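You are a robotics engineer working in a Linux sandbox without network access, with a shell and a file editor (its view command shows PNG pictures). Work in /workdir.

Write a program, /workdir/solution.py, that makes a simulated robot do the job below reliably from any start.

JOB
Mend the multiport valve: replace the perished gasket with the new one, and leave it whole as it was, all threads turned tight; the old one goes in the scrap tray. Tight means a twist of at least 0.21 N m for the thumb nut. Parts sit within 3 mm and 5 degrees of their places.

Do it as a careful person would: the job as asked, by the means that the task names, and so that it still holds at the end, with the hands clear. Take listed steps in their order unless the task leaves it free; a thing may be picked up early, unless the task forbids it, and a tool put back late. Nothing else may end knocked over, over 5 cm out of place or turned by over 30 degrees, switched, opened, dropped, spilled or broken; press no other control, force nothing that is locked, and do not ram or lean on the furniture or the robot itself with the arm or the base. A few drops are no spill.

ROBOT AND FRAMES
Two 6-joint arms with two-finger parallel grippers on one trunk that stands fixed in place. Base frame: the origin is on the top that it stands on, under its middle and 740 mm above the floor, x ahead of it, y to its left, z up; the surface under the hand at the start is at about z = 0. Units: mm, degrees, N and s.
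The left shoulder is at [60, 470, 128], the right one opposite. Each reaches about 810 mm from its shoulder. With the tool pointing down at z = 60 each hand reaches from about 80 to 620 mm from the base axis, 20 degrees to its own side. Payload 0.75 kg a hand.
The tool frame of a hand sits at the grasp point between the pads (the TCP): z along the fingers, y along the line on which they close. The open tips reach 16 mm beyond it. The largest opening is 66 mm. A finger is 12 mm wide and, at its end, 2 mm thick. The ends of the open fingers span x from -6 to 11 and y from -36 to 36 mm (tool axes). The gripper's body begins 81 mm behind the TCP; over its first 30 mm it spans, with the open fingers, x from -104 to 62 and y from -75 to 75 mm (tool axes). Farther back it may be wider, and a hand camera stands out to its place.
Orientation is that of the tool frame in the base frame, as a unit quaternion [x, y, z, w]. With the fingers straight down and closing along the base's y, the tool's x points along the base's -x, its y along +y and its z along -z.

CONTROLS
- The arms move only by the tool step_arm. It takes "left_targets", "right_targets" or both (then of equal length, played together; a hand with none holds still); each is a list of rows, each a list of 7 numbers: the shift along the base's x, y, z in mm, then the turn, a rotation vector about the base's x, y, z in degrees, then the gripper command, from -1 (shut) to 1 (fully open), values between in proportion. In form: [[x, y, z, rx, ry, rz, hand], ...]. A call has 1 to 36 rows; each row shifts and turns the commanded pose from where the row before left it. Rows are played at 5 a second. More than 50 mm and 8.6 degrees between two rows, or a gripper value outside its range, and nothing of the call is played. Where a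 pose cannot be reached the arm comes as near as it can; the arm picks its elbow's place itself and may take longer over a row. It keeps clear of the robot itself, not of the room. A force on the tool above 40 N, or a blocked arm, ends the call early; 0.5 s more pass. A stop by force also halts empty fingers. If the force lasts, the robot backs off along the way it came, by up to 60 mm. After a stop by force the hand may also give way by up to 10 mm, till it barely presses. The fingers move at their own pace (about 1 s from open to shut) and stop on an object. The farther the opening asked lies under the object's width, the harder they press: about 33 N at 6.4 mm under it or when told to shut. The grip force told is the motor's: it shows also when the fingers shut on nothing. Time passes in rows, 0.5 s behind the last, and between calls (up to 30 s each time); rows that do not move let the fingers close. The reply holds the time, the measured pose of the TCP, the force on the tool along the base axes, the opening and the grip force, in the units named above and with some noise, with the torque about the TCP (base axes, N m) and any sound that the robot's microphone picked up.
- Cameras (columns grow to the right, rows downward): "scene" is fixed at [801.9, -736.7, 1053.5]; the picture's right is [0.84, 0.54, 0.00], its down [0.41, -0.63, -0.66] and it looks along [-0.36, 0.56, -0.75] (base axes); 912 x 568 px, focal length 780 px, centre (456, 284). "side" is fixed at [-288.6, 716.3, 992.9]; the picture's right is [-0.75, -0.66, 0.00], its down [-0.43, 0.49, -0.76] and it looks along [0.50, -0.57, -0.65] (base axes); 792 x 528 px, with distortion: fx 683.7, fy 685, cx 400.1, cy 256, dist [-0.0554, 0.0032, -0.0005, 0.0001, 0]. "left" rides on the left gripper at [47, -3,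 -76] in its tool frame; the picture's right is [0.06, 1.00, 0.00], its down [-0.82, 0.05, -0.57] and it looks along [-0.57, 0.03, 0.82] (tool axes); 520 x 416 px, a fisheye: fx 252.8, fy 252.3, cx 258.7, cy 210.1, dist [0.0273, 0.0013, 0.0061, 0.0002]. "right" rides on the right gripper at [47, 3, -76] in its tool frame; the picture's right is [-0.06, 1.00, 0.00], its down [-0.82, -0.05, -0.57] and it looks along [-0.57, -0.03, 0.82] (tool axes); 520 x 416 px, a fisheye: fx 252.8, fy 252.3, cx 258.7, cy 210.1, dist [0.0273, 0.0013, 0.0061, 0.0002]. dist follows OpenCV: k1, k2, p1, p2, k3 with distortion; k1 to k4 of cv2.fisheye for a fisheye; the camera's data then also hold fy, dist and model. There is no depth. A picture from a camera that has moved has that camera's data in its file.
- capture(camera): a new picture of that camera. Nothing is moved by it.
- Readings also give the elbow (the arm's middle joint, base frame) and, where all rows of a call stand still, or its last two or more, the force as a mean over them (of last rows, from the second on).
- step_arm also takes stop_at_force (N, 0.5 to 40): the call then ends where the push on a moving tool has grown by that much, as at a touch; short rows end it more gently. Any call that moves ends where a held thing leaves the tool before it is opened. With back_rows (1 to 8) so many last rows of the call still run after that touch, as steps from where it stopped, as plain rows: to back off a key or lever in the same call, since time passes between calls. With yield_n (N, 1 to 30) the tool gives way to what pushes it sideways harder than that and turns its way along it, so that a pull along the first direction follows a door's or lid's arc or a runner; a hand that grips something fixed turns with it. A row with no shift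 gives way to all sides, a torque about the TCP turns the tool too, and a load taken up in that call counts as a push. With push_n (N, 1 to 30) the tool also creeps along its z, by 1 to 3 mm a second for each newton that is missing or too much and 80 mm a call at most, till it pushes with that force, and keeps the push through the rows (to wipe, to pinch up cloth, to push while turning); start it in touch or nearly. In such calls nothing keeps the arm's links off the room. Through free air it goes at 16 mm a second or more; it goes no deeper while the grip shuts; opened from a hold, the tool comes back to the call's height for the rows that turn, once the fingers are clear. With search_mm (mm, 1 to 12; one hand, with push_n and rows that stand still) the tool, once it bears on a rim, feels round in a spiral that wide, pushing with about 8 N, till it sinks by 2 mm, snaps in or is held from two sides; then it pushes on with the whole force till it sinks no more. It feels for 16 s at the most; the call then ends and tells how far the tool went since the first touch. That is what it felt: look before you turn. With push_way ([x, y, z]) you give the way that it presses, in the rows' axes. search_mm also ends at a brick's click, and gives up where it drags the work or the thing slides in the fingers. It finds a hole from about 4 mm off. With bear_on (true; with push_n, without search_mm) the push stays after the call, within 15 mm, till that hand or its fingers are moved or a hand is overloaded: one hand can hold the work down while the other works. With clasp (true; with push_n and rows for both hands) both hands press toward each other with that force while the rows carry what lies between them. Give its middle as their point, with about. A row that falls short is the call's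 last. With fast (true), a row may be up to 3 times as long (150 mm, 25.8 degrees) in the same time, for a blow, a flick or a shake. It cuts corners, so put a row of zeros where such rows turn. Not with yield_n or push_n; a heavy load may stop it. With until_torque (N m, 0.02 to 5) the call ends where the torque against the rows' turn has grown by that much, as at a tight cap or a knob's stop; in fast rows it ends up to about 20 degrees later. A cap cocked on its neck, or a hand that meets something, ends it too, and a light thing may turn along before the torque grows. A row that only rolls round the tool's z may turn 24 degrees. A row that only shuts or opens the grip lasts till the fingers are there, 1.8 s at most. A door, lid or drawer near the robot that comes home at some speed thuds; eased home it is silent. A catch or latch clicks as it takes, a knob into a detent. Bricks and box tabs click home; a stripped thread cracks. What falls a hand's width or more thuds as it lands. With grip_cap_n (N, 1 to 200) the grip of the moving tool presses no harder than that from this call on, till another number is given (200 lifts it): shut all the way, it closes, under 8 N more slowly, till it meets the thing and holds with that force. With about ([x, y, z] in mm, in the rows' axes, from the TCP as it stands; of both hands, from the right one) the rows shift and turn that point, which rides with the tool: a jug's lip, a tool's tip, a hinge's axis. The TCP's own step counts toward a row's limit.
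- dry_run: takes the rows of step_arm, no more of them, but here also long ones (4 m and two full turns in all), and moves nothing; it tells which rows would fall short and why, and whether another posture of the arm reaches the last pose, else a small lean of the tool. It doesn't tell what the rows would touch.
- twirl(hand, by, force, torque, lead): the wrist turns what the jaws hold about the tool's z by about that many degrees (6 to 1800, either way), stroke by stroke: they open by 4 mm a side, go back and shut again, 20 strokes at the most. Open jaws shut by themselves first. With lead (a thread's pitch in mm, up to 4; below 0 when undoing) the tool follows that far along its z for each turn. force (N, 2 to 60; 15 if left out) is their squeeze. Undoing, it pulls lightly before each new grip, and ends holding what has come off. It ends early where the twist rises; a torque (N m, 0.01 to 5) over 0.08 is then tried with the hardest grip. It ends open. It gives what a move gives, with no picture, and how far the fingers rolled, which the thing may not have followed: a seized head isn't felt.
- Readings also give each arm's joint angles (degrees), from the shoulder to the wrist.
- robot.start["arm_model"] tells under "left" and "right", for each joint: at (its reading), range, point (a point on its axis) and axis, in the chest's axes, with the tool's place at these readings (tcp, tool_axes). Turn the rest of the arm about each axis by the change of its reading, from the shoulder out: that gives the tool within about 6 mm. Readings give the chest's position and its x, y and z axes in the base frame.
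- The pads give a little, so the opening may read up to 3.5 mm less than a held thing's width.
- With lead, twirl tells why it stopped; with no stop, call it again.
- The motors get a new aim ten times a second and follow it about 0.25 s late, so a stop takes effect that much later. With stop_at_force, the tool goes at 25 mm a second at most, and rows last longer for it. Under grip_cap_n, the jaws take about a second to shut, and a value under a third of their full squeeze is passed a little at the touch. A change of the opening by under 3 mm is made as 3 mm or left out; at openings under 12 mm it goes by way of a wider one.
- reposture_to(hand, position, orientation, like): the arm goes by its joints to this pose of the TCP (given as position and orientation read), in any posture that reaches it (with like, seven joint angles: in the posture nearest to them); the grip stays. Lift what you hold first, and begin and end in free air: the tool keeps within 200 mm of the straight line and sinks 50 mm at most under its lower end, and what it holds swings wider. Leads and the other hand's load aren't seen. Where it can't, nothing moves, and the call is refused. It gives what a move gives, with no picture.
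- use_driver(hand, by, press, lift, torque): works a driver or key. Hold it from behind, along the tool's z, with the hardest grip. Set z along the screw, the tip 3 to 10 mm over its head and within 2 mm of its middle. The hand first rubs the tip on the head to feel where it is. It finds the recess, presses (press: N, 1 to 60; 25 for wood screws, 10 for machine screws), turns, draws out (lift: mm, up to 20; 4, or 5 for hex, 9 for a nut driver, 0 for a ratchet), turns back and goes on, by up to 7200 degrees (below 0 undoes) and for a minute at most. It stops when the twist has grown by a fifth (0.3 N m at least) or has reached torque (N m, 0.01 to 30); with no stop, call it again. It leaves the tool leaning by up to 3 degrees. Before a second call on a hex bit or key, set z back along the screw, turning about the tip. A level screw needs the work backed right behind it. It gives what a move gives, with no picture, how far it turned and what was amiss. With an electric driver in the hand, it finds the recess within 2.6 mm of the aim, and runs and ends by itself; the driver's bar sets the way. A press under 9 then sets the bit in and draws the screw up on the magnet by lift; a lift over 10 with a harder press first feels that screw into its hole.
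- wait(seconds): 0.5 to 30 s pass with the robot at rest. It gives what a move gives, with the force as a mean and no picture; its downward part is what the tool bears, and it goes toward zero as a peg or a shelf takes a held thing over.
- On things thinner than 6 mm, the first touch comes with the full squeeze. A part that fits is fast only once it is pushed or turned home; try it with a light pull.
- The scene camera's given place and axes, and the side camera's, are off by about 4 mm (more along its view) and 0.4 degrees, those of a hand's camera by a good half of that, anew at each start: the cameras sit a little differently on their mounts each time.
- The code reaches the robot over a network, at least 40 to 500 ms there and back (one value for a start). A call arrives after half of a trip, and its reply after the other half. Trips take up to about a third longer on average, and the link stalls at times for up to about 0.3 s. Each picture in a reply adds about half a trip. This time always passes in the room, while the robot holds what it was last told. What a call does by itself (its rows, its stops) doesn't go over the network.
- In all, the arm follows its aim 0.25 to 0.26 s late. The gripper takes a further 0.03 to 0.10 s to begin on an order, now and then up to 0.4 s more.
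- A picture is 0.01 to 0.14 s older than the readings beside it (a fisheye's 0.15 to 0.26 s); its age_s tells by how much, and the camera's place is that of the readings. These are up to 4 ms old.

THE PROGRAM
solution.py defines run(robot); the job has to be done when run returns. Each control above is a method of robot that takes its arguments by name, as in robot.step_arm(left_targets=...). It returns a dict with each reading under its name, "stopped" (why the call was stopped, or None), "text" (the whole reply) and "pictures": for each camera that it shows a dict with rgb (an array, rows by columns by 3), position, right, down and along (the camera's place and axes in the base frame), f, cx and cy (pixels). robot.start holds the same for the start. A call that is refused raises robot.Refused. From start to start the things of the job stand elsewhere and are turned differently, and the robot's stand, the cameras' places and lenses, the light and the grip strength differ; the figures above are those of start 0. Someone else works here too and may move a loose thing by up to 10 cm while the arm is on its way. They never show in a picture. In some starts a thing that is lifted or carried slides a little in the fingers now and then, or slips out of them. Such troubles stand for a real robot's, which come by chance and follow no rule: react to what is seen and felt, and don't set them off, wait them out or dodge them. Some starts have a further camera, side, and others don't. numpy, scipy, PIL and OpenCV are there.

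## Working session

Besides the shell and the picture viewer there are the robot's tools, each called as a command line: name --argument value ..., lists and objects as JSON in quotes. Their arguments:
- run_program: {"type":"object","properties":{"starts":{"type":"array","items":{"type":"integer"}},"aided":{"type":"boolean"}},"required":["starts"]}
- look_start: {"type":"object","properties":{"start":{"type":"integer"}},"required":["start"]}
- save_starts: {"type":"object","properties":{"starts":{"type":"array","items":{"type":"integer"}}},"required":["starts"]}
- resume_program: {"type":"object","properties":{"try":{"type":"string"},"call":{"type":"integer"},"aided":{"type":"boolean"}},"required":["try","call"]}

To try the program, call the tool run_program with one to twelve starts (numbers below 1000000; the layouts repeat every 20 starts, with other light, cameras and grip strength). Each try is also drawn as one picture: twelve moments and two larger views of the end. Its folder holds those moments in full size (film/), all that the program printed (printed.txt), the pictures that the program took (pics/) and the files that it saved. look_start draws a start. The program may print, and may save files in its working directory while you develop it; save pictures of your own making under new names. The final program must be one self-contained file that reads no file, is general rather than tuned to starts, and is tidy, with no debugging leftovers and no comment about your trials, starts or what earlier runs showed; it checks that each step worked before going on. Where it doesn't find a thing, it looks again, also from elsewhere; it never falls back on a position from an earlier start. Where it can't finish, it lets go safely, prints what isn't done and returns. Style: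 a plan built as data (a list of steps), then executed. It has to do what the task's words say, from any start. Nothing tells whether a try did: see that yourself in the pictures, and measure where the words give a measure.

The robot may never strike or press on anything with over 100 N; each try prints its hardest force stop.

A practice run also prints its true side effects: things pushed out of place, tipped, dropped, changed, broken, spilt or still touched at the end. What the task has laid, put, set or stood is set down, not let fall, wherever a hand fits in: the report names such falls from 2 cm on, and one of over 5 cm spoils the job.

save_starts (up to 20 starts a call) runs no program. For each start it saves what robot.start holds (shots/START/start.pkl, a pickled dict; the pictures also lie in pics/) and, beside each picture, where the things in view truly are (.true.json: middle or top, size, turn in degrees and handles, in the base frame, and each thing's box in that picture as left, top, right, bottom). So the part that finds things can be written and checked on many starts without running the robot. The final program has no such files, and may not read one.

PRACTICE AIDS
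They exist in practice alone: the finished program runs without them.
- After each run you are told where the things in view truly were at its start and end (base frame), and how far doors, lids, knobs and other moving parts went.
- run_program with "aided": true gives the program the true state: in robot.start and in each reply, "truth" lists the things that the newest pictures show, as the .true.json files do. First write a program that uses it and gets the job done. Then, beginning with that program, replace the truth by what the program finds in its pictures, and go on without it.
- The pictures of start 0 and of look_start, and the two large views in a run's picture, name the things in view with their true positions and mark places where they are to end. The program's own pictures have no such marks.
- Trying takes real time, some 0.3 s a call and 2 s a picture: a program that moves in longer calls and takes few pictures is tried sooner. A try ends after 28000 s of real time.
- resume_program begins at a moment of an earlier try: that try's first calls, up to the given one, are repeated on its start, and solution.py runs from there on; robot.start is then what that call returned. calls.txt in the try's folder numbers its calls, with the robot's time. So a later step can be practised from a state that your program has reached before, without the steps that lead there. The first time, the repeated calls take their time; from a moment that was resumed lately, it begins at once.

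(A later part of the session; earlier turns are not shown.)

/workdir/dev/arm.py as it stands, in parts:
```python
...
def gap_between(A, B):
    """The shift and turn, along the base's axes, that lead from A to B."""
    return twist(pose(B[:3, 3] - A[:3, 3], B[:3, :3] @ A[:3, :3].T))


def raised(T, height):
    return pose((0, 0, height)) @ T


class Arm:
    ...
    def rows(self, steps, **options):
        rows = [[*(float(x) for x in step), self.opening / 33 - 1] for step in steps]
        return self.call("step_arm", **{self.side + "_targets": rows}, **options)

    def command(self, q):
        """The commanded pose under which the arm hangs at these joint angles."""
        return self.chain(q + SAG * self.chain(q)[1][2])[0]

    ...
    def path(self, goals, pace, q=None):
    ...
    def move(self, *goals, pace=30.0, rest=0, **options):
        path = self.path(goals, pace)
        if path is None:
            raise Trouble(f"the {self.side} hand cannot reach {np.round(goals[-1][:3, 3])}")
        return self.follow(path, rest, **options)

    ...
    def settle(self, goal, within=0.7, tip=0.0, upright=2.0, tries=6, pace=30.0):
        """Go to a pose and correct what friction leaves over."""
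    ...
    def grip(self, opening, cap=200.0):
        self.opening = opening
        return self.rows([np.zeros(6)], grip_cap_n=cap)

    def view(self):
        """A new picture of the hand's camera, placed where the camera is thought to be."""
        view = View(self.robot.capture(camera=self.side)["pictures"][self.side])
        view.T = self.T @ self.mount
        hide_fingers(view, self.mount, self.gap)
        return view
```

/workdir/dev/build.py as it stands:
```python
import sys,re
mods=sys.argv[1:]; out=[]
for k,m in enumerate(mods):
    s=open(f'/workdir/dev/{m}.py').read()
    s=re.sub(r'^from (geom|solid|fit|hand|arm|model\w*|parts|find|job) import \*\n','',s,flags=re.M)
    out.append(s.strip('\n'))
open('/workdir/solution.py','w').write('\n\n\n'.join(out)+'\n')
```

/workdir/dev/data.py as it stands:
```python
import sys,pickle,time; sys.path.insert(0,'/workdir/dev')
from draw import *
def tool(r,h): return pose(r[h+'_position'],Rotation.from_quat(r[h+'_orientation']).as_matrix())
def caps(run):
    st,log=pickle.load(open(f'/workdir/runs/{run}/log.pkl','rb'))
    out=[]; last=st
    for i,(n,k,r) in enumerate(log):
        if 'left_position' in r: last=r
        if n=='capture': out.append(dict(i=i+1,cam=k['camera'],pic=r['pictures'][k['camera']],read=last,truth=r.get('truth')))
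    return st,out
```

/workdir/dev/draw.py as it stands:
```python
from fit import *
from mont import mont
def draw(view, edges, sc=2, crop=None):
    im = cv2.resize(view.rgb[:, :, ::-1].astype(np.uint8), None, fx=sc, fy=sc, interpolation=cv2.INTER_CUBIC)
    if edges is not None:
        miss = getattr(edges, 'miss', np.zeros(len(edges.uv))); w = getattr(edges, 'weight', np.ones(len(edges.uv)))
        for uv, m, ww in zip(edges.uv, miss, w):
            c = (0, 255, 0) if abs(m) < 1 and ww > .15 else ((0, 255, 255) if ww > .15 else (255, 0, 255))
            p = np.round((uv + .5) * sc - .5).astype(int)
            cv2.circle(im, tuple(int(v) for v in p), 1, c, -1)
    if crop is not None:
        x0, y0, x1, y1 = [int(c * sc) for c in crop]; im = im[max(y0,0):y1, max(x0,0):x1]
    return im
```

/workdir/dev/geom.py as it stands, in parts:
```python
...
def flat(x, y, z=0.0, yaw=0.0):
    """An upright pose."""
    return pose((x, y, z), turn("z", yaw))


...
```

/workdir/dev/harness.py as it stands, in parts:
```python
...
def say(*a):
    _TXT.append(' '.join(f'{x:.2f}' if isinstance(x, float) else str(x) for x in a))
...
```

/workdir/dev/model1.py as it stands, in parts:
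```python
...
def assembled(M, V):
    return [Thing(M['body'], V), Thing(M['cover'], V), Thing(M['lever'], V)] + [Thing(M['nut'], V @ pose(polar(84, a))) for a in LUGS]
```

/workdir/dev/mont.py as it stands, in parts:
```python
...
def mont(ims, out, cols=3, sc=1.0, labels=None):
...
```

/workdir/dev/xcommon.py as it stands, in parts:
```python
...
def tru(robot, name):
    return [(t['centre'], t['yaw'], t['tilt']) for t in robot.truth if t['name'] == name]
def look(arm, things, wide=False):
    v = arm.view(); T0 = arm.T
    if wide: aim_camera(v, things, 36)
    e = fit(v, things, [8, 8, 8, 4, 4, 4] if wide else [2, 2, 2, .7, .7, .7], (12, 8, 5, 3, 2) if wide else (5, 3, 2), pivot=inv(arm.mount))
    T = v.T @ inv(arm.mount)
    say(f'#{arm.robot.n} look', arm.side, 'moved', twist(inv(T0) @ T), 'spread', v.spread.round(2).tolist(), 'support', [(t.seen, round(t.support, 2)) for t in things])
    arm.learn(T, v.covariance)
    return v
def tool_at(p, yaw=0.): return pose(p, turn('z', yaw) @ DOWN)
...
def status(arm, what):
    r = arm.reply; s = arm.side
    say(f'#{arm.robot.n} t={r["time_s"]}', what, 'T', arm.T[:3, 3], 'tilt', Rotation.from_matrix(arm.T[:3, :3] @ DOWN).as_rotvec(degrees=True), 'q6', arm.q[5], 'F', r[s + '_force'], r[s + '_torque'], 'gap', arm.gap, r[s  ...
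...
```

View /workdir/pics/v.png

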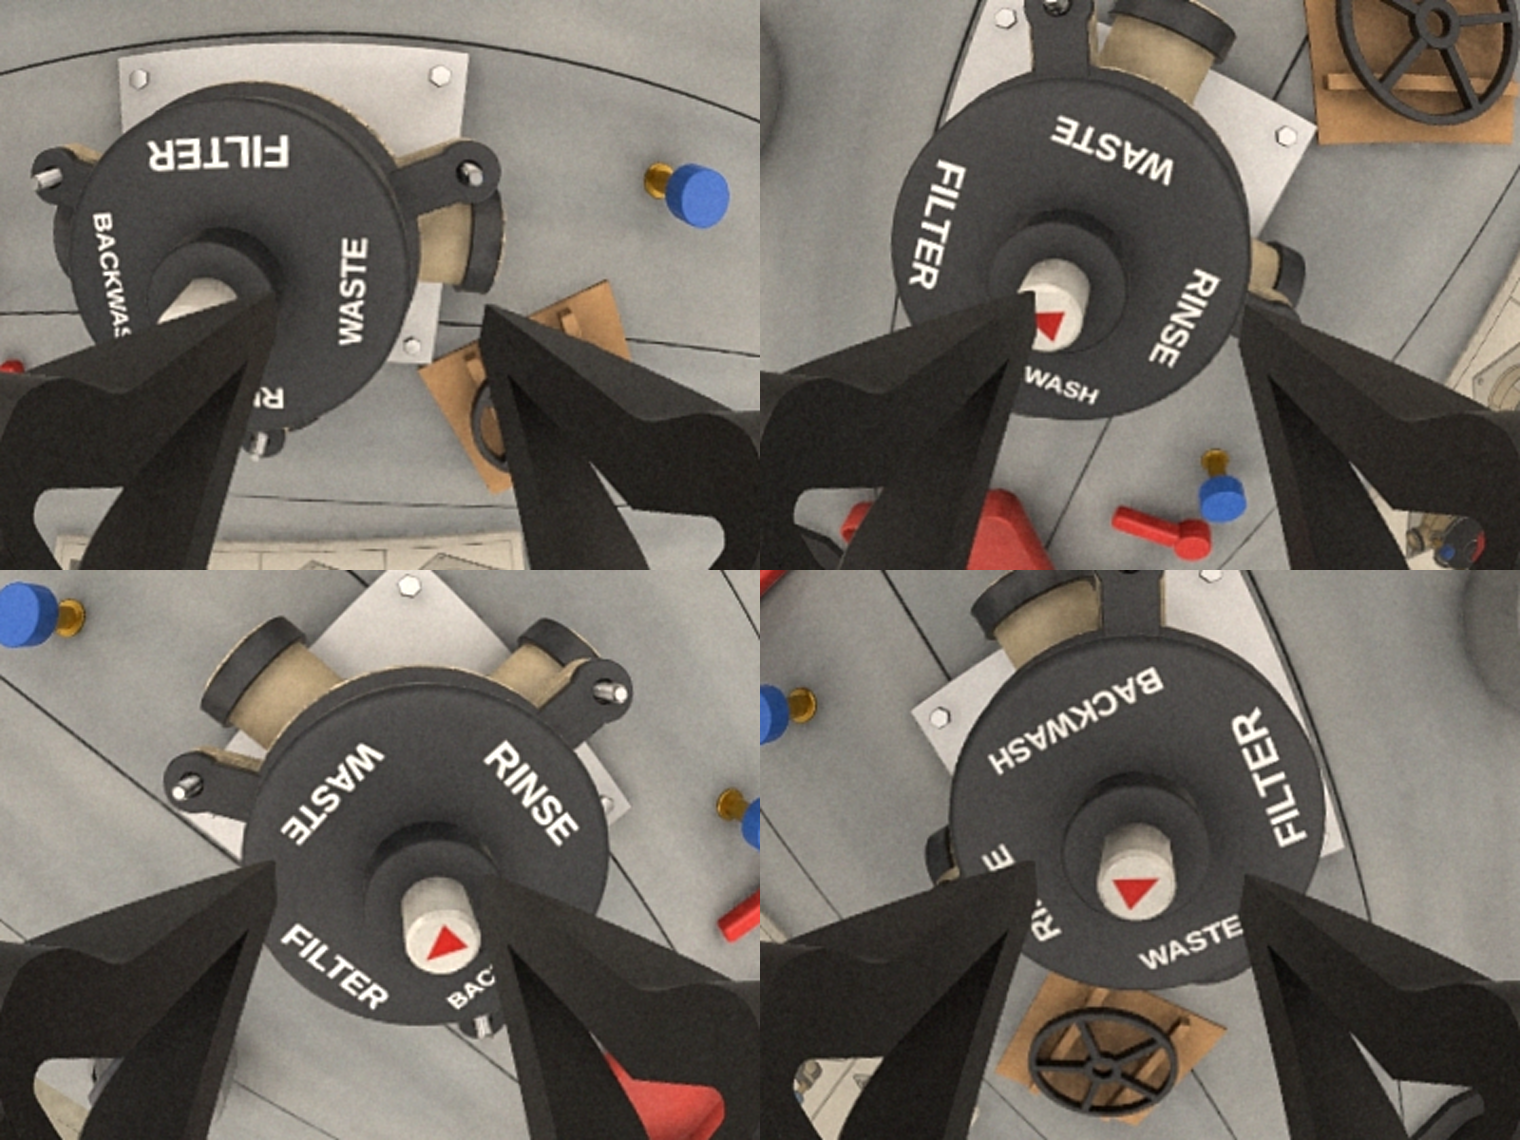

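```bash
cd /workdir; cat > dev/x7.py <<'E'
RESUME = '013_start3'
def relax(a):
    a.rows([gap_between(a.command(a.q + a.lag), a.command(a.q)), np.zeros(6)]); a.lag = np.zeros(6)
def experiment(robot, L, R):
    V = flat(240, 0); v0 = V[:3, 3]
    th = assembled(M, V)[:2]
    a = L
    g = tool_at(v0 + [0, 0, 126], 0); a.grip(54)
    a.move(raised(g, 40), rest=2); look(a, th); a.move(g, pace=8, rest=2); say(a.settle(g, upright=1.2)); a.grip(0); status(a, 'grip'); a.view()
    for h in (6, 15, 40, 90):
        a.move(raised(g, h), pace=3, rest=2); status(a, f'lift {h}'); a.view(); say(tru(robot, 'valve cover'), tru(robot, 'valve rotor'))
    robot.capture(camera='scene'); robot.capture(camera='side')
    p = tool_at([270, 330, 51], 0)
    a.move(raised(p, 165), raised(p, 25), rest=2); a.view(); say(tru(robot, 'valve cover'))
    a.move(raised(p, -2), pace=3, rest=2); status(a, 'set'); a.view(); say(tru(robot, 'valve cover')); relax(a); a.grip(54); a.move(raised(p, 45), pace=8, rest=2); a.view(); say(tru(robot, 'valve cover'))
    a.move(raised(p, 130))
    for p, yaw in (([-10, 50, 170], 0), ([20, 10, 170], -70), ([0, 20, 165], -140), ([0, 0, 165], 0)):
        a.move(tool_at(v0 + p, yaw), rest=2); look(a, th[:1])
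    say([t for t in robot.truth if 'gasket' in t['name'] or 'rotor' in t['name']])
    g = tool_at(v0 + [0, 0, 136], 0); a.grip(36)
    a.move(g, pace=8, rest=2); say(a.settle(g, upright=1.2)); a.grip(0); status(a, 'grip'); a.view()
    for h in (6, 15, 40, 60):
        a.move(raised(g, h), pace=3, rest=2); status(a, f'lift {h}'); a.view(); say(tru(robot, 'valve rotor'))
    robot.capture(camera='scene'); robot.capture(camera='side')
    p = tool_at([430, 320, 59], 0)
    a.move(raised(p, 137), raised(p, 25), rest=2); a.view(); say(tru(robot, 'valve rotor'))
    a.move(raised(p, -2), pace=3, rest=2); status(a, 'set'); a.view(); say(tru(robot, 'valve rotor')); relax(a); a.grip(54); a.move(raised(p, 45), pace=8, rest=2); a.view(); say(tru(robot, 'valve rotor'))
    a.move(raised(p, 100)); a.grip(66)
    for p, yaw in (([-10, 50, 150], 0), ([20, 10, 140], -70), ([0, 20, 130], -140), ([0, 0, 120], 0)):
        a.move(tool_at(v0 + p, yaw), rest=2); look(a, th[:1])
    say([t for t in robot.truth if 'gasket' in t['name']])
E
python3 dev/build.py geom solid fit hand arm model1 harness xcommon x7; tail -1 runs/013_start3/calls.txt
```

```text
205 485.4 s capture
```

resume_program --try "013_start3" --call 204 --aided true

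```text
start 3: the program ran to its end; ended at 583 s after 71 calls; force stops 0; side effects: none; picture: runs/014_start3/film.png
truly, at the start (base frame, mm): new gasket middle [348.0, 163.0, 16.0], turned -47.0 degrees; valve cover middle [258.0, 0.0, 100.0], turned -90.0 degrees; thumb nut middle [324.0, 0.0, 104.0], turned -90.0 degrees; thumb nut middle [205.0, 76.0, 104.0], turned -90.0 degrees; thumb nut middle [205.0, -76.0, 104.0], turned -90.0 degrees; selector lever middle [214.0, 0.0, 139.0], turned -90.0 degrees; valve scrap top [236.0, -319.0, 4.0], turned -56.0 degrees; packing card middle [348.0, 163.0, 6.0], turned -57.0 degrees; scrap tray middle [236.0, -319.0, 16.0], turned -56.0 degrees; leaflet middle [596.0, -19.0, 133.0], turned -83.0 degrees
truly, at the end (base frame, mm): new gasket middle [348.0, 163.0, 16.0], turned -47.0 degrees; valve rotor middle [430.0, 320.0, 33.0], turned -90.0 degrees; valve cover middle [289.0, 328.0, 25.0], turned -90.0 degrees; thumb nut middle [381.0, -285.0, 23.0], turned 4.0 degrees; thumb nut middle [200.0, 200.0, 23.0], turned 61.0 degrees; thumb nut middle [379.0, -129.0, 23.0], turned -171.0 degrees; selector lever middle [374.0, -202.0, 9.0], turned -90.0 degrees; perished gasket middle [240.0, 0.0, 73.0], turned -90.0 degrees; valve scrap top [236.0, -319.0, 4.0], turned -56.0 degrees; packing card middle [348.0, 163.0, 6.0], turned -57.0 degrees; scrap tray middle [236.0, -319.0, 16.0], turned -56.0 degrees; leaflet middle [596.0, -19.0, 133.0], turned -83.0 degrees
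```

```bash
cd /workdir; for d in $(ls -td runs/*/ | head -1); do echo $d; cat ${d}say.txt | cut -c1-450 ; done
```

```text
runs/014_start3/
#3 look left moved [-0.7  0.  -0.1  0.1  0.2  0. ] spread [0.14, 0.18, 0.12, 0.09, 0.07, 0.06] support [(187, 0.9), (243, 0.93)]
False
#11 t=499.1 grip T [240.    0.6 125.6] tilt [ 0.1  0.1 -0.1] q6 66.20 F [-1.7, 4.9, 3.1] [-0.57, -0.13, 0.08] gap 39.40 33.30
#13 t=501.0 lift 6 T [240.    0.4 130.7] tilt [0.2 0.  0.2] q6 66.50 F [0.2, -2.1, -4.5] [-0.12, -0.09, -0.03] gap 39.40 33.20
[([258.0, 0.0, 105.0], -90.0, 0)] [([240.0, 0.0, 110.0], -90.0, 0)]
#15 t=502.9 lift 15 T [239.2  -0.2 139.6] tilt [ 0.2  0.  -0. ] q6 66.40 F [0.4, -1.8, -5.3] [-0.25, -0.11, 0.0] gap 39.40 32.60
[([258.0, 0.0, 114.0], -90.0, 0)] [([240.0, 0.0, 110.0], -90.0, 0)]
#17 t=505.9 lift 40 T [239.4  -0.4 166.5] tilt [ 0.1  0.  -0.1] q6 66.30 F [1.2, -1.1, -5.0] [-0.25, -0.11, 0.0] gap 39.40 32.90
[([258.0, 0.0, 141.0], -90.0, 0)] [([240.0, 0.0, 110.0], -90.0, 0)]
#19 t=510.4 lift 90 T [238.6  -0.6 216.8] tilt [-0.5  0.1  0.1] q6 66.60 F [-4.5, 12.3, -7.1] [-0.21, -0.06, -0.02] gap 39.40 32.70
[([257.0, 0.0, 191.0], -90.0, 1)] [([240.0, 0.0, 110.0], -90.0, 0)]
[([284.0, 332.0, 49.0], -91.0, 0)]
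#25 t=518.4 set T [271.3 329.7  50.8] tilt [ 0.1 -0.1 -0.2] q6 30.60 F [0.0, -1.3, 12.4] [0.45, 0.29, -0.07] gap 39.40 33.20
[([288.0, 330.0, 25.0], -90.0, 0)]
[([289.0, 328.0, 25.0], -90.0, 0)]
#33 look left moved [-0.3 -0.6 -0.2 -0.2  0.4 -0. ] spread [0.48, 0.54, 0.31, 0.19, 0.17, 0.09] support [(262, 0.71)]
#35 look left moved [-0.6 -0.3  0.2 -0.2  0.3 -0.1] spread [0.55, 0.49, 0.27, 0.17, 0.19, 0.09] support [(217, 0.67)]
#37 look left moved [-0.9 -0.8  0.6 -0.3  0.7 -0. ] spread [0.35, 0.41, 0.22, 0.16, 0.15, 0.07] support [(274, 0.73)]
#39 look left moved [-1.5  0.1 -0.   0.3  0.6  0.1] spread [0.39, 0.53, 0.2, 0.19, 0.14, 0.09] support [(288, 0.71)]
[{'name': 'new gasket', 'centre': [348.0, 163.0, 16.0], 'size': [103.0, 103.0, 8.0], 'yaw': -47.0, 'tilt': 0, 'foot_top_z': [12.0, 20.0]}, {'name': 'valve rotor', 'centre': [240.0, 0.0, 110.0], 'size': [100.0, 98.0, 66.0], 'yaw': -90.0, 'tilt': 0, 'foot_top_z': [77.0, 143.0]}, {'name': 'perished gasket', 'centre': [240.0, 0.0, 73.0], 'size': [103.0, 103.0, 8.0], 'yaw': -90.0, 'tilt': 0, 'foot_top_z': [69.0, 77.0]}]
True
#42 t=544.0 grip T [240.4  -0.4 136.5] tilt [ 0.2  0.2 -0.2] q6 66.10 F [3.5, -10.0, 0.9] [0.13, 0.13, -0.02] gap 17.00 32.80
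#44 t=545.7 lift 6 T [239.9  -0.1 140.6] tilt [-0.  -0.   0.3] q6 66.70 F [1.8, -2.2, -4.2] [-0.08, 0.01, 0.03] gap 17.00 32.60
[([239.0, 0.0, 114.0], -89.0, 0)]
#46 t=547.6 lift 15 T [239.8   0.2 151.7] tilt [-0.  -0.  -0.3] q6 66.10 F [0.5, -0.8, -5.5] [-0.2, -0.14, 0.03] gap 17.00 33.30
[([239.0, 0.0, 125.0], -90.0, 0)]
#48 t=550.6 lift 40 T [239.4   0.1 175.9] tilt [-0.2  0.   0.1] q6 66.50 F [-5.1, 10.2, -4.9] [-0.21, -0.14, 0.04] gap 17.00 33.20
[([239.0, 0.0, 150.0], -90.0, 0)]
#50 t=553.1 lift 60 T [240.8   0.7 196.3] tilt [ 0.2 -0.1 -0.3] q6 66.00 F [-4.4, 11.0, -6.1] [-0.23, -0.19, 0.03] gap 17.00 33.30
[([240.0, 1.0, 170.0], -90.0, 0)]
[([426.0, 321.0, 56.0], -90.0, 0)]
#56 t=561.1 set T [430.3 319.5  58.9] tilt [ 0.   0.1 -0.3] q6 18.90 F [-2.7, 0.7, 10.3] [0.09, 0.29, -0.02] gap 17.00 33.40
[([429.0, 320.0, 33.0], -90.0, 0)]
[([430.0, 320.0, 33.0], -90.0, 0)]
#65 look left moved [-0.  -0.3 -0.3 -0.1  0.3  0. ] spread [0.36, 0.42, 0.26, 0.16, 0.14, 0.08] support [(280, 0.67)]
#67 look left moved [-1.5 -0.5  0.1 -0.4  0.6 -0.4] spread [0.31, 0.3, 0.21, 0.13, 0.15, 0.08] support [(226, 0.72)]
#69 look left moved [-0.6 -0.8  0.5 -0.3  0.6  0. ] spread [0.22, 0.31, 0.17, 0.15, 0.13, 0.06] support [(278, 0.65)]
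#71 look left moved [-1.8  0.3  0.2  0.3  0.9  0.1] spread [0.17, 0.28, 0.13, 0.13, 0.1, 0.08] support [(312, 0.7)]
[{'name': 'new gasket', 'centre': [348.0, 163.0, 16.0], 'size': [103.0, 103.0, 8.0], 'yaw': -47.0, 'tilt': 0, 'foot_top_z': [12.0, 20.0]}, {'name': 'perished gasket', 'centre': [240.0, 0.0, 73.0], 'size': [103.0, 103.0, 8.0], 'yaw': -90.0, 'tilt': 0, 'foot_top_z': [69.0, 77.0]}]
```

```bash
cd /workdir; python3 - <<'E'
import sys; sys.path.insert(0,'dev')
from data import *
st,c=caps('014_start3')
print([x['i'] for x in c])
ims=[np.ascontiguousarray(x['pic']['rgb'][0:300,60:460,::-1]) for x in c if x['i'] in (37,65,69,71)]
mont(ims,'pics/v.png',2,1.9)
ims=[np.ascontiguousarray(x['pic']['rgb'][:,:,::-1]) for x in c if x['i'] in (12,20,31,43,51,61,62,55)]
mont(ims,'pics/v2.png',3,1.0)
E
```

```text
[3, 12, 14, 16, 18, 20, 21, 22, 24, 26, 30, 33, 35, 37, 39, 43, 45, 47, 49, 51, 52, 53, 55, 57, 61, 65, 67, 69, 71]
```

View /workdir/pics/v.png

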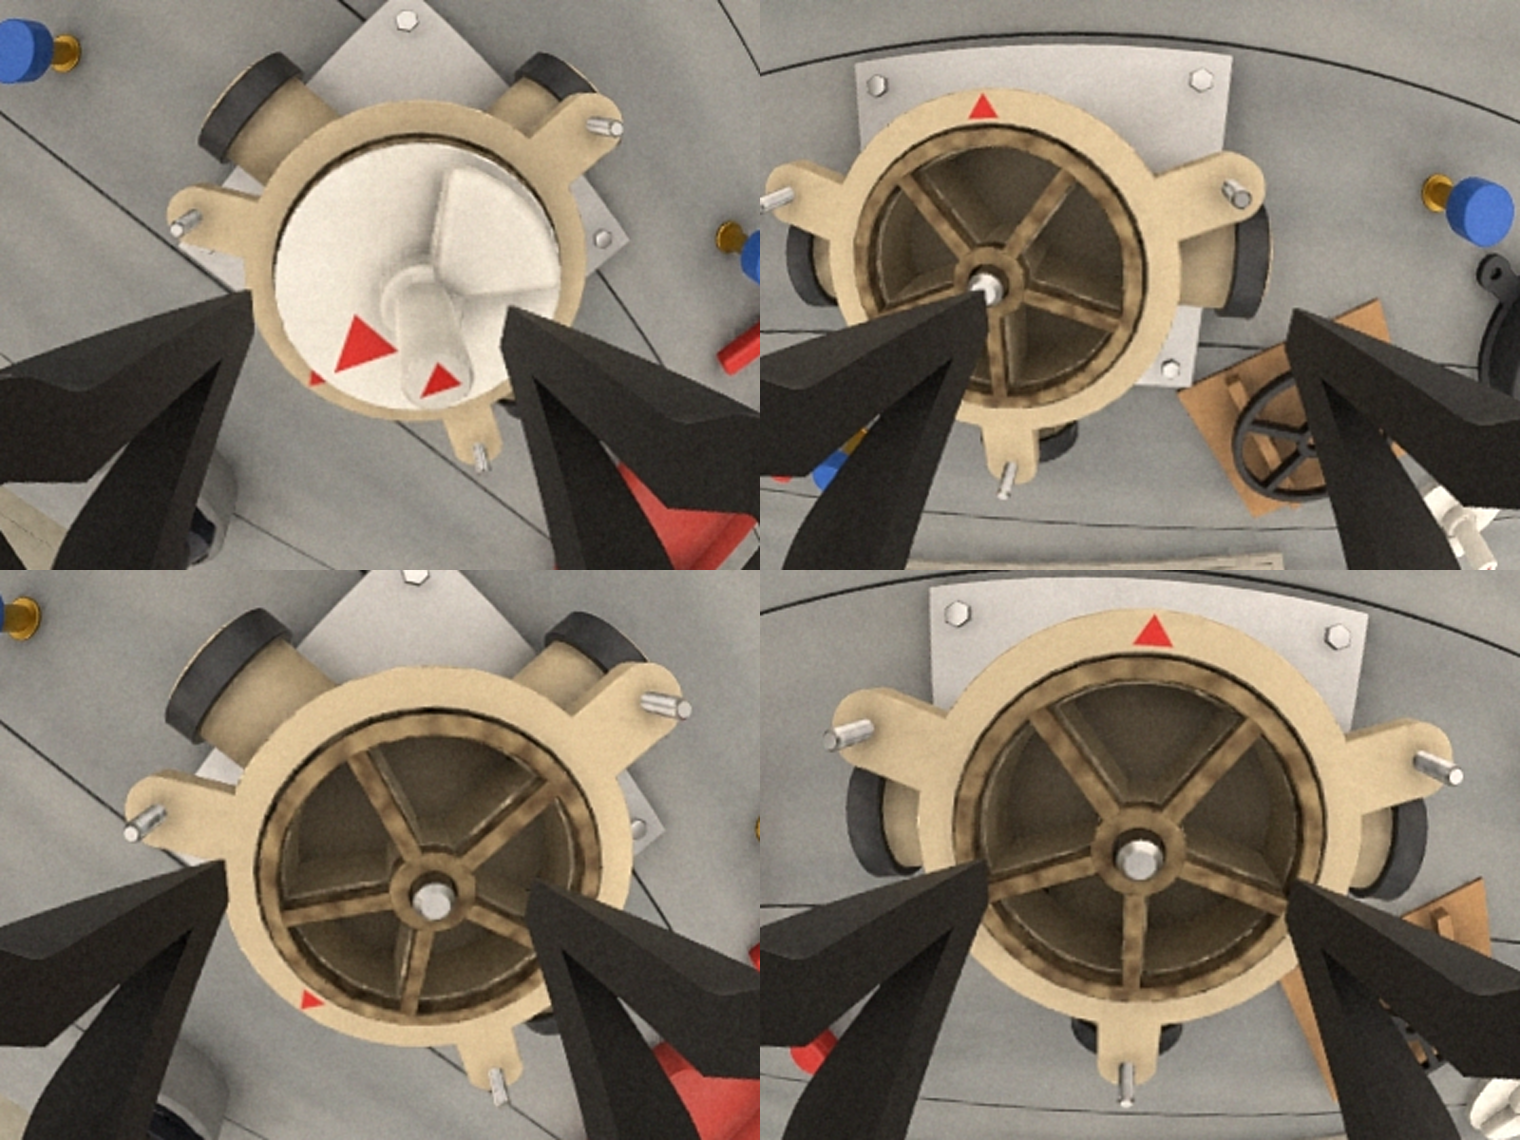

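View /workdir/pics/v2.png

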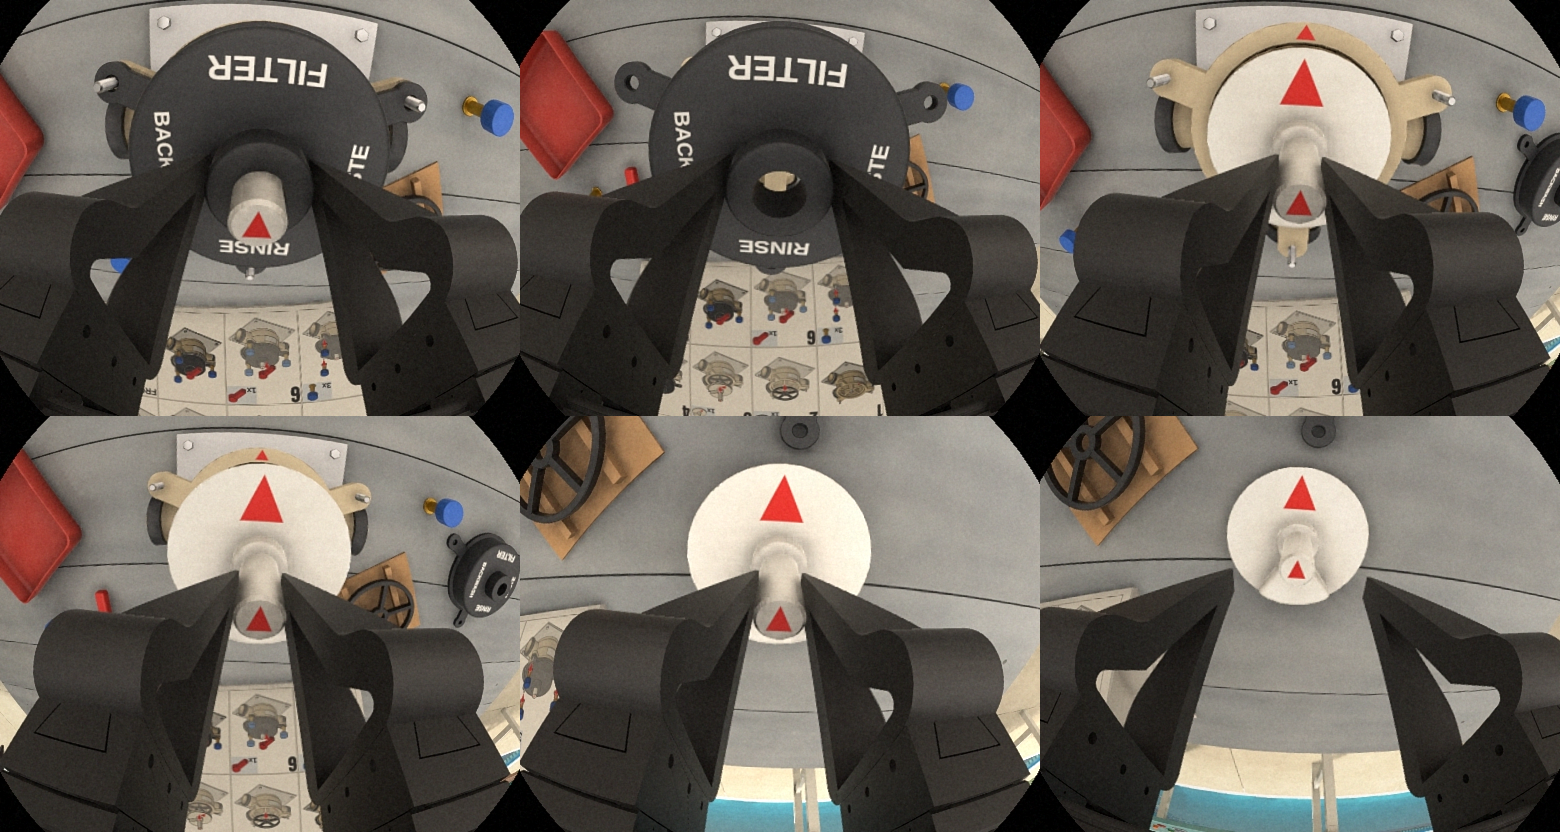

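```bash
cd /workdir
cat > dev/x8.py <<'E'
RESUME = '014_start3'
def relax(a):
    a.rows([gap_between(a.command(a.q + a.lag), a.command(a.q)), np.zeros(6)]); a.lag = np.zeros(6)
def experiment(robot, L, R):
    V = flat(240, 0); v0 = V[:3, 3]
    th = assembled(M, V)[:1]
    L.move(raised(L.T, 60), tool_at([300, 240, 200], 0))
    for p, yaw in (([335, 180, 100], 0), ([345, 160, 70], -70), ([350, 170, 60], 60)):
        L.move(tool_at(p, yaw), rest=2); L.view()
    L.move(raised(L.T, 100), tool_at([250, 300, 200], 0))
    a = R
    g = tool_at(v0 + [25, 0, 88], 0); a.grip(18)
    a.move(raised(g, 80), raised(g, 30), rest=2); a.view(); a.settle(raised(g, 12)); a.move(g, pace=4, rest=2); status(a, 'down'); a.view()
    for k in range(3):
        a.move(raised(g, -1.5 * k - 1.5), pace=2, rest=3); status(a, 'deeper')
    a.move(g, pace=2, rest=2); status(a, 'back'); relax(a)
    a.grip(0); status(a, 'grip'); a.view()
    for h in (3, 6, 9, 15, 40):
        a.move(raised(g, h), pace=2, rest=2); status(a, f'lift {h}'); a.view(); say(tru(robot, 'perished gasket'))
    p = tool_at([236 + 25, -319, 4 + 19], 0)
    a.move(raised(p, 105), raised(p, 25), rest=2); a.view(); say(tru(robot, 'perished gasket'))
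    a.move(raised(p, -2), pace=3, rest=2); status(a, 'set'); a.view(); say(tru(robot, 'perished gasket')); relax(a); a.grip(18); a.move(raised(p, 45), pace=8, rest=2); a.view(); say(tru(robot, 'perished gasket'))
    a.grip(66); a.move(raised(p, 90), rest=2); a.view(); a.move(raised(p, 130))
    for p, yaw in (([0, -40, 150], 0), ([20, -10, 130], 70), ([0, -10, 120], 140), ([0, 0, 110], 0)):
        a.move(tool_at(v0 + p, yaw), rest=2); a.view()
E
python3 dev/build.py geom solid fit hand arm model1 harness xcommon x8; tail -1 runs/014_start3/calls.txt
```

```text
275 583.4 s capture
```

resume_program --try "014_start3" --call 275 --aided true

```text
start 3: the program ran to its end; ended at 666 s after 56 calls; force stops 0; side effects: none; picture: runs/015_start3/film.png
truly, at the start (base frame, mm): new gasket middle [348.0, 163.0, 16.0], turned -47.0 degrees; valve cover middle [258.0, 0.0, 100.0], turned -90.0 degrees; thumb nut middle [324.0, 0.0, 104.0], turned -90.0 degrees; thumb nut middle [205.0, 76.0, 104.0], turned -90.0 degrees; thumb nut middle [205.0, -76.0, 104.0], turned -90.0 degrees; selector lever middle [214.0, 0.0, 139.0], turned -90.0 degrees; valve scrap top [236.0, -319.0, 4.0], turned -56.0 degrees; packing card middle [348.0, 163.0, 6.0], turned -57.0 degrees; scrap tray middle [236.0, -319.0, 16.0], turned -56.0 degrees; leaflet middle [596.0, -19.0, 133.0], turned -83.0 degrees
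truly, at the end (base frame, mm): new gasket middle [348.0, 163.0, 16.0], turned -47.0 degrees; valve rotor middle [430.0, 320.0, 33.0], turned -90.0 degrees; valve cover middle [289.0, 328.0, 25.0], turned -90.0 degrees; thumb nut middle [381.0, -285.0, 23.0], turned 4.0 degrees; thumb nut middle [200.0, 200.0, 23.0], turned 61.0 degrees; thumb nut middle [379.0, -129.0, 23.0], turned -171.0 degrees; selector lever middle [374.0, -202.0, 9.0], turned -90.0 degrees; perished gasket middle [239.0, -317.0, 8.0], turned -90.0 degrees; valve scrap top [236.0, -318.0, 4.0], turned -56.0 degrees; packing card middle [348.0, 163.0, 6.0], turned -57.0 degrees; scrap tray middle [236.0, -318.0, 16.0], turned -56.0 degrees; leaflet middle [596.0, -19.0, 133.0], turned -83.0 degrees
```

```bash
cd /workdir; for d in $(ls -td runs/*/ | head -1); do echo $d; cat ${d}say.txt | cut -c1-450 ; done;  python3 - <<'E'
import sys; sys.path.insert(0,'dev')
from data import *
st,c=caps('015_start3')
print([x['i'] for x in c])
ims=[np.ascontiguousarray(x['pic']['rgb'][0:300,60:460,::-1]) for x in (c[1],c[-5],c[-2],c[-1])]
mont(ims,'pics/v.png',2,1.9)
E
```

```text
runs/015_start3/
#18 t=615.6 down T [264.2  -0.3  86.6] tilt [-0.5  0.1 -0.1] q6 67.40 F [0.7, 1.5, 3.1] [-0.23, 0.17, -0.02] gap 18.20 0.00
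#20 t=617.3 deeper T [265.8   0.1  84.5] tilt [ 0.   0.2 -0. ] q6 67.00 F [5.8, 12.9, -0.3] [-0.23, 0.1, 0.01] gap 18.20 0.00
#21 t=618.9 deeper T [265.7   0.   84.4] tilt [ 0.1  0.2 -0. ] q6 67.00 F [3.9, 7.8, -0.3] [-0.01, 0.02, 0.02] gap 18.20 0.00
#22 t=620.3 deeper T [264.5  -0.9  82.5] tilt [-0.  -0.3 -0. ] q6 67.40 F [5.7, 13.6, -0.8] [-0.22, 0.16, -0.01] gap 18.20 0.00
#23 t=622.1 back T [264.2  -0.2  86.6] tilt [ 0.1 -0.1  0. ] q6 67.20 F [-1.3, -2.0, -5.0] [0.21, -0.16, 0.02] gap 18.20 0.00
#25 t=624.2 grip T [264.   -0.5  89.5] tilt [-0.1  0.1  0.1] q6 67.10 F [-2.0, -3.7, 0.3] [0.29, -0.02, 0.02] gap 4.20 33.20
#27 t=625.8 lift 3 T [264.9   0.2  90.9] tilt [ 0.1 -0.1 -0. ] q6 67.20 F [-4.5, -10.3, 0.3] [0.26, -0.07, 0.0] gap 4.20 32.90
[([241.0, 1.0, 75.0], -90.0, 0)]
#29 t=627.5 lift 6 T [264.8   0.3  93.4] tilt [0.1 0.  0.1] q6 67.00 F [1.3, 1.9, -4.7] [0.19, -0.15, -0.01] gap 4.20 33.00
[([241.0, 1.0, 77.0], -90.0, 0)]
#31 t=629.2 lift 9 T [265.1   0.1  97.2] tilt [ 0.   0.1 -0.1] q6 67.20 F [-0.8, -0.6, -6.7] [0.23, -0.07, 0.03] gap 4.20 32.80
[([241.0, 1.0, 81.0], -90.0, 0)]
#33 t=630.9 lift 15 T [265.4   0.5 104.7] tilt [-0.  -0.2  0.3] q6 66.90 F [2.3, 3.4, -4.0] [0.02, 0.05, -0.04] gap 4.20 33.30
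[([241.0, 1.0, 88.0], -90.0, 0)]
#35 t=634.4 lift 40 T [266.    0.4 126.7] tilt [ 0.2 -0.2  0.1] q6 67.00 F [-0.3, 0.9, -5.0] [0.17, -0.17, 0.06] gap 4.20 32.80
[([242.0, 1.0, 111.0], -90.0, 0)]
[([236.0, -321.0, 34.0], -90.0, 0)]
#39 t=641.7 set T [ 261.8 -317.7   23.6] tilt [-0.1 -0.  -0.3] q6 38.40 F [-3.0, -3.3, 20.9] [-0.3, 0.52, 0.06] gap 4.20 32.80
[([238.0, -317.0, 8.0], -90.0, 0)]
[([239.0, -317.0, 8.0], -90.0, 0)]
[3, 5, 7, 11, 19, 26, 28, 30, 32, 34, 36, 38, 40, 44, 47, 50, 52, 54, 56]
```

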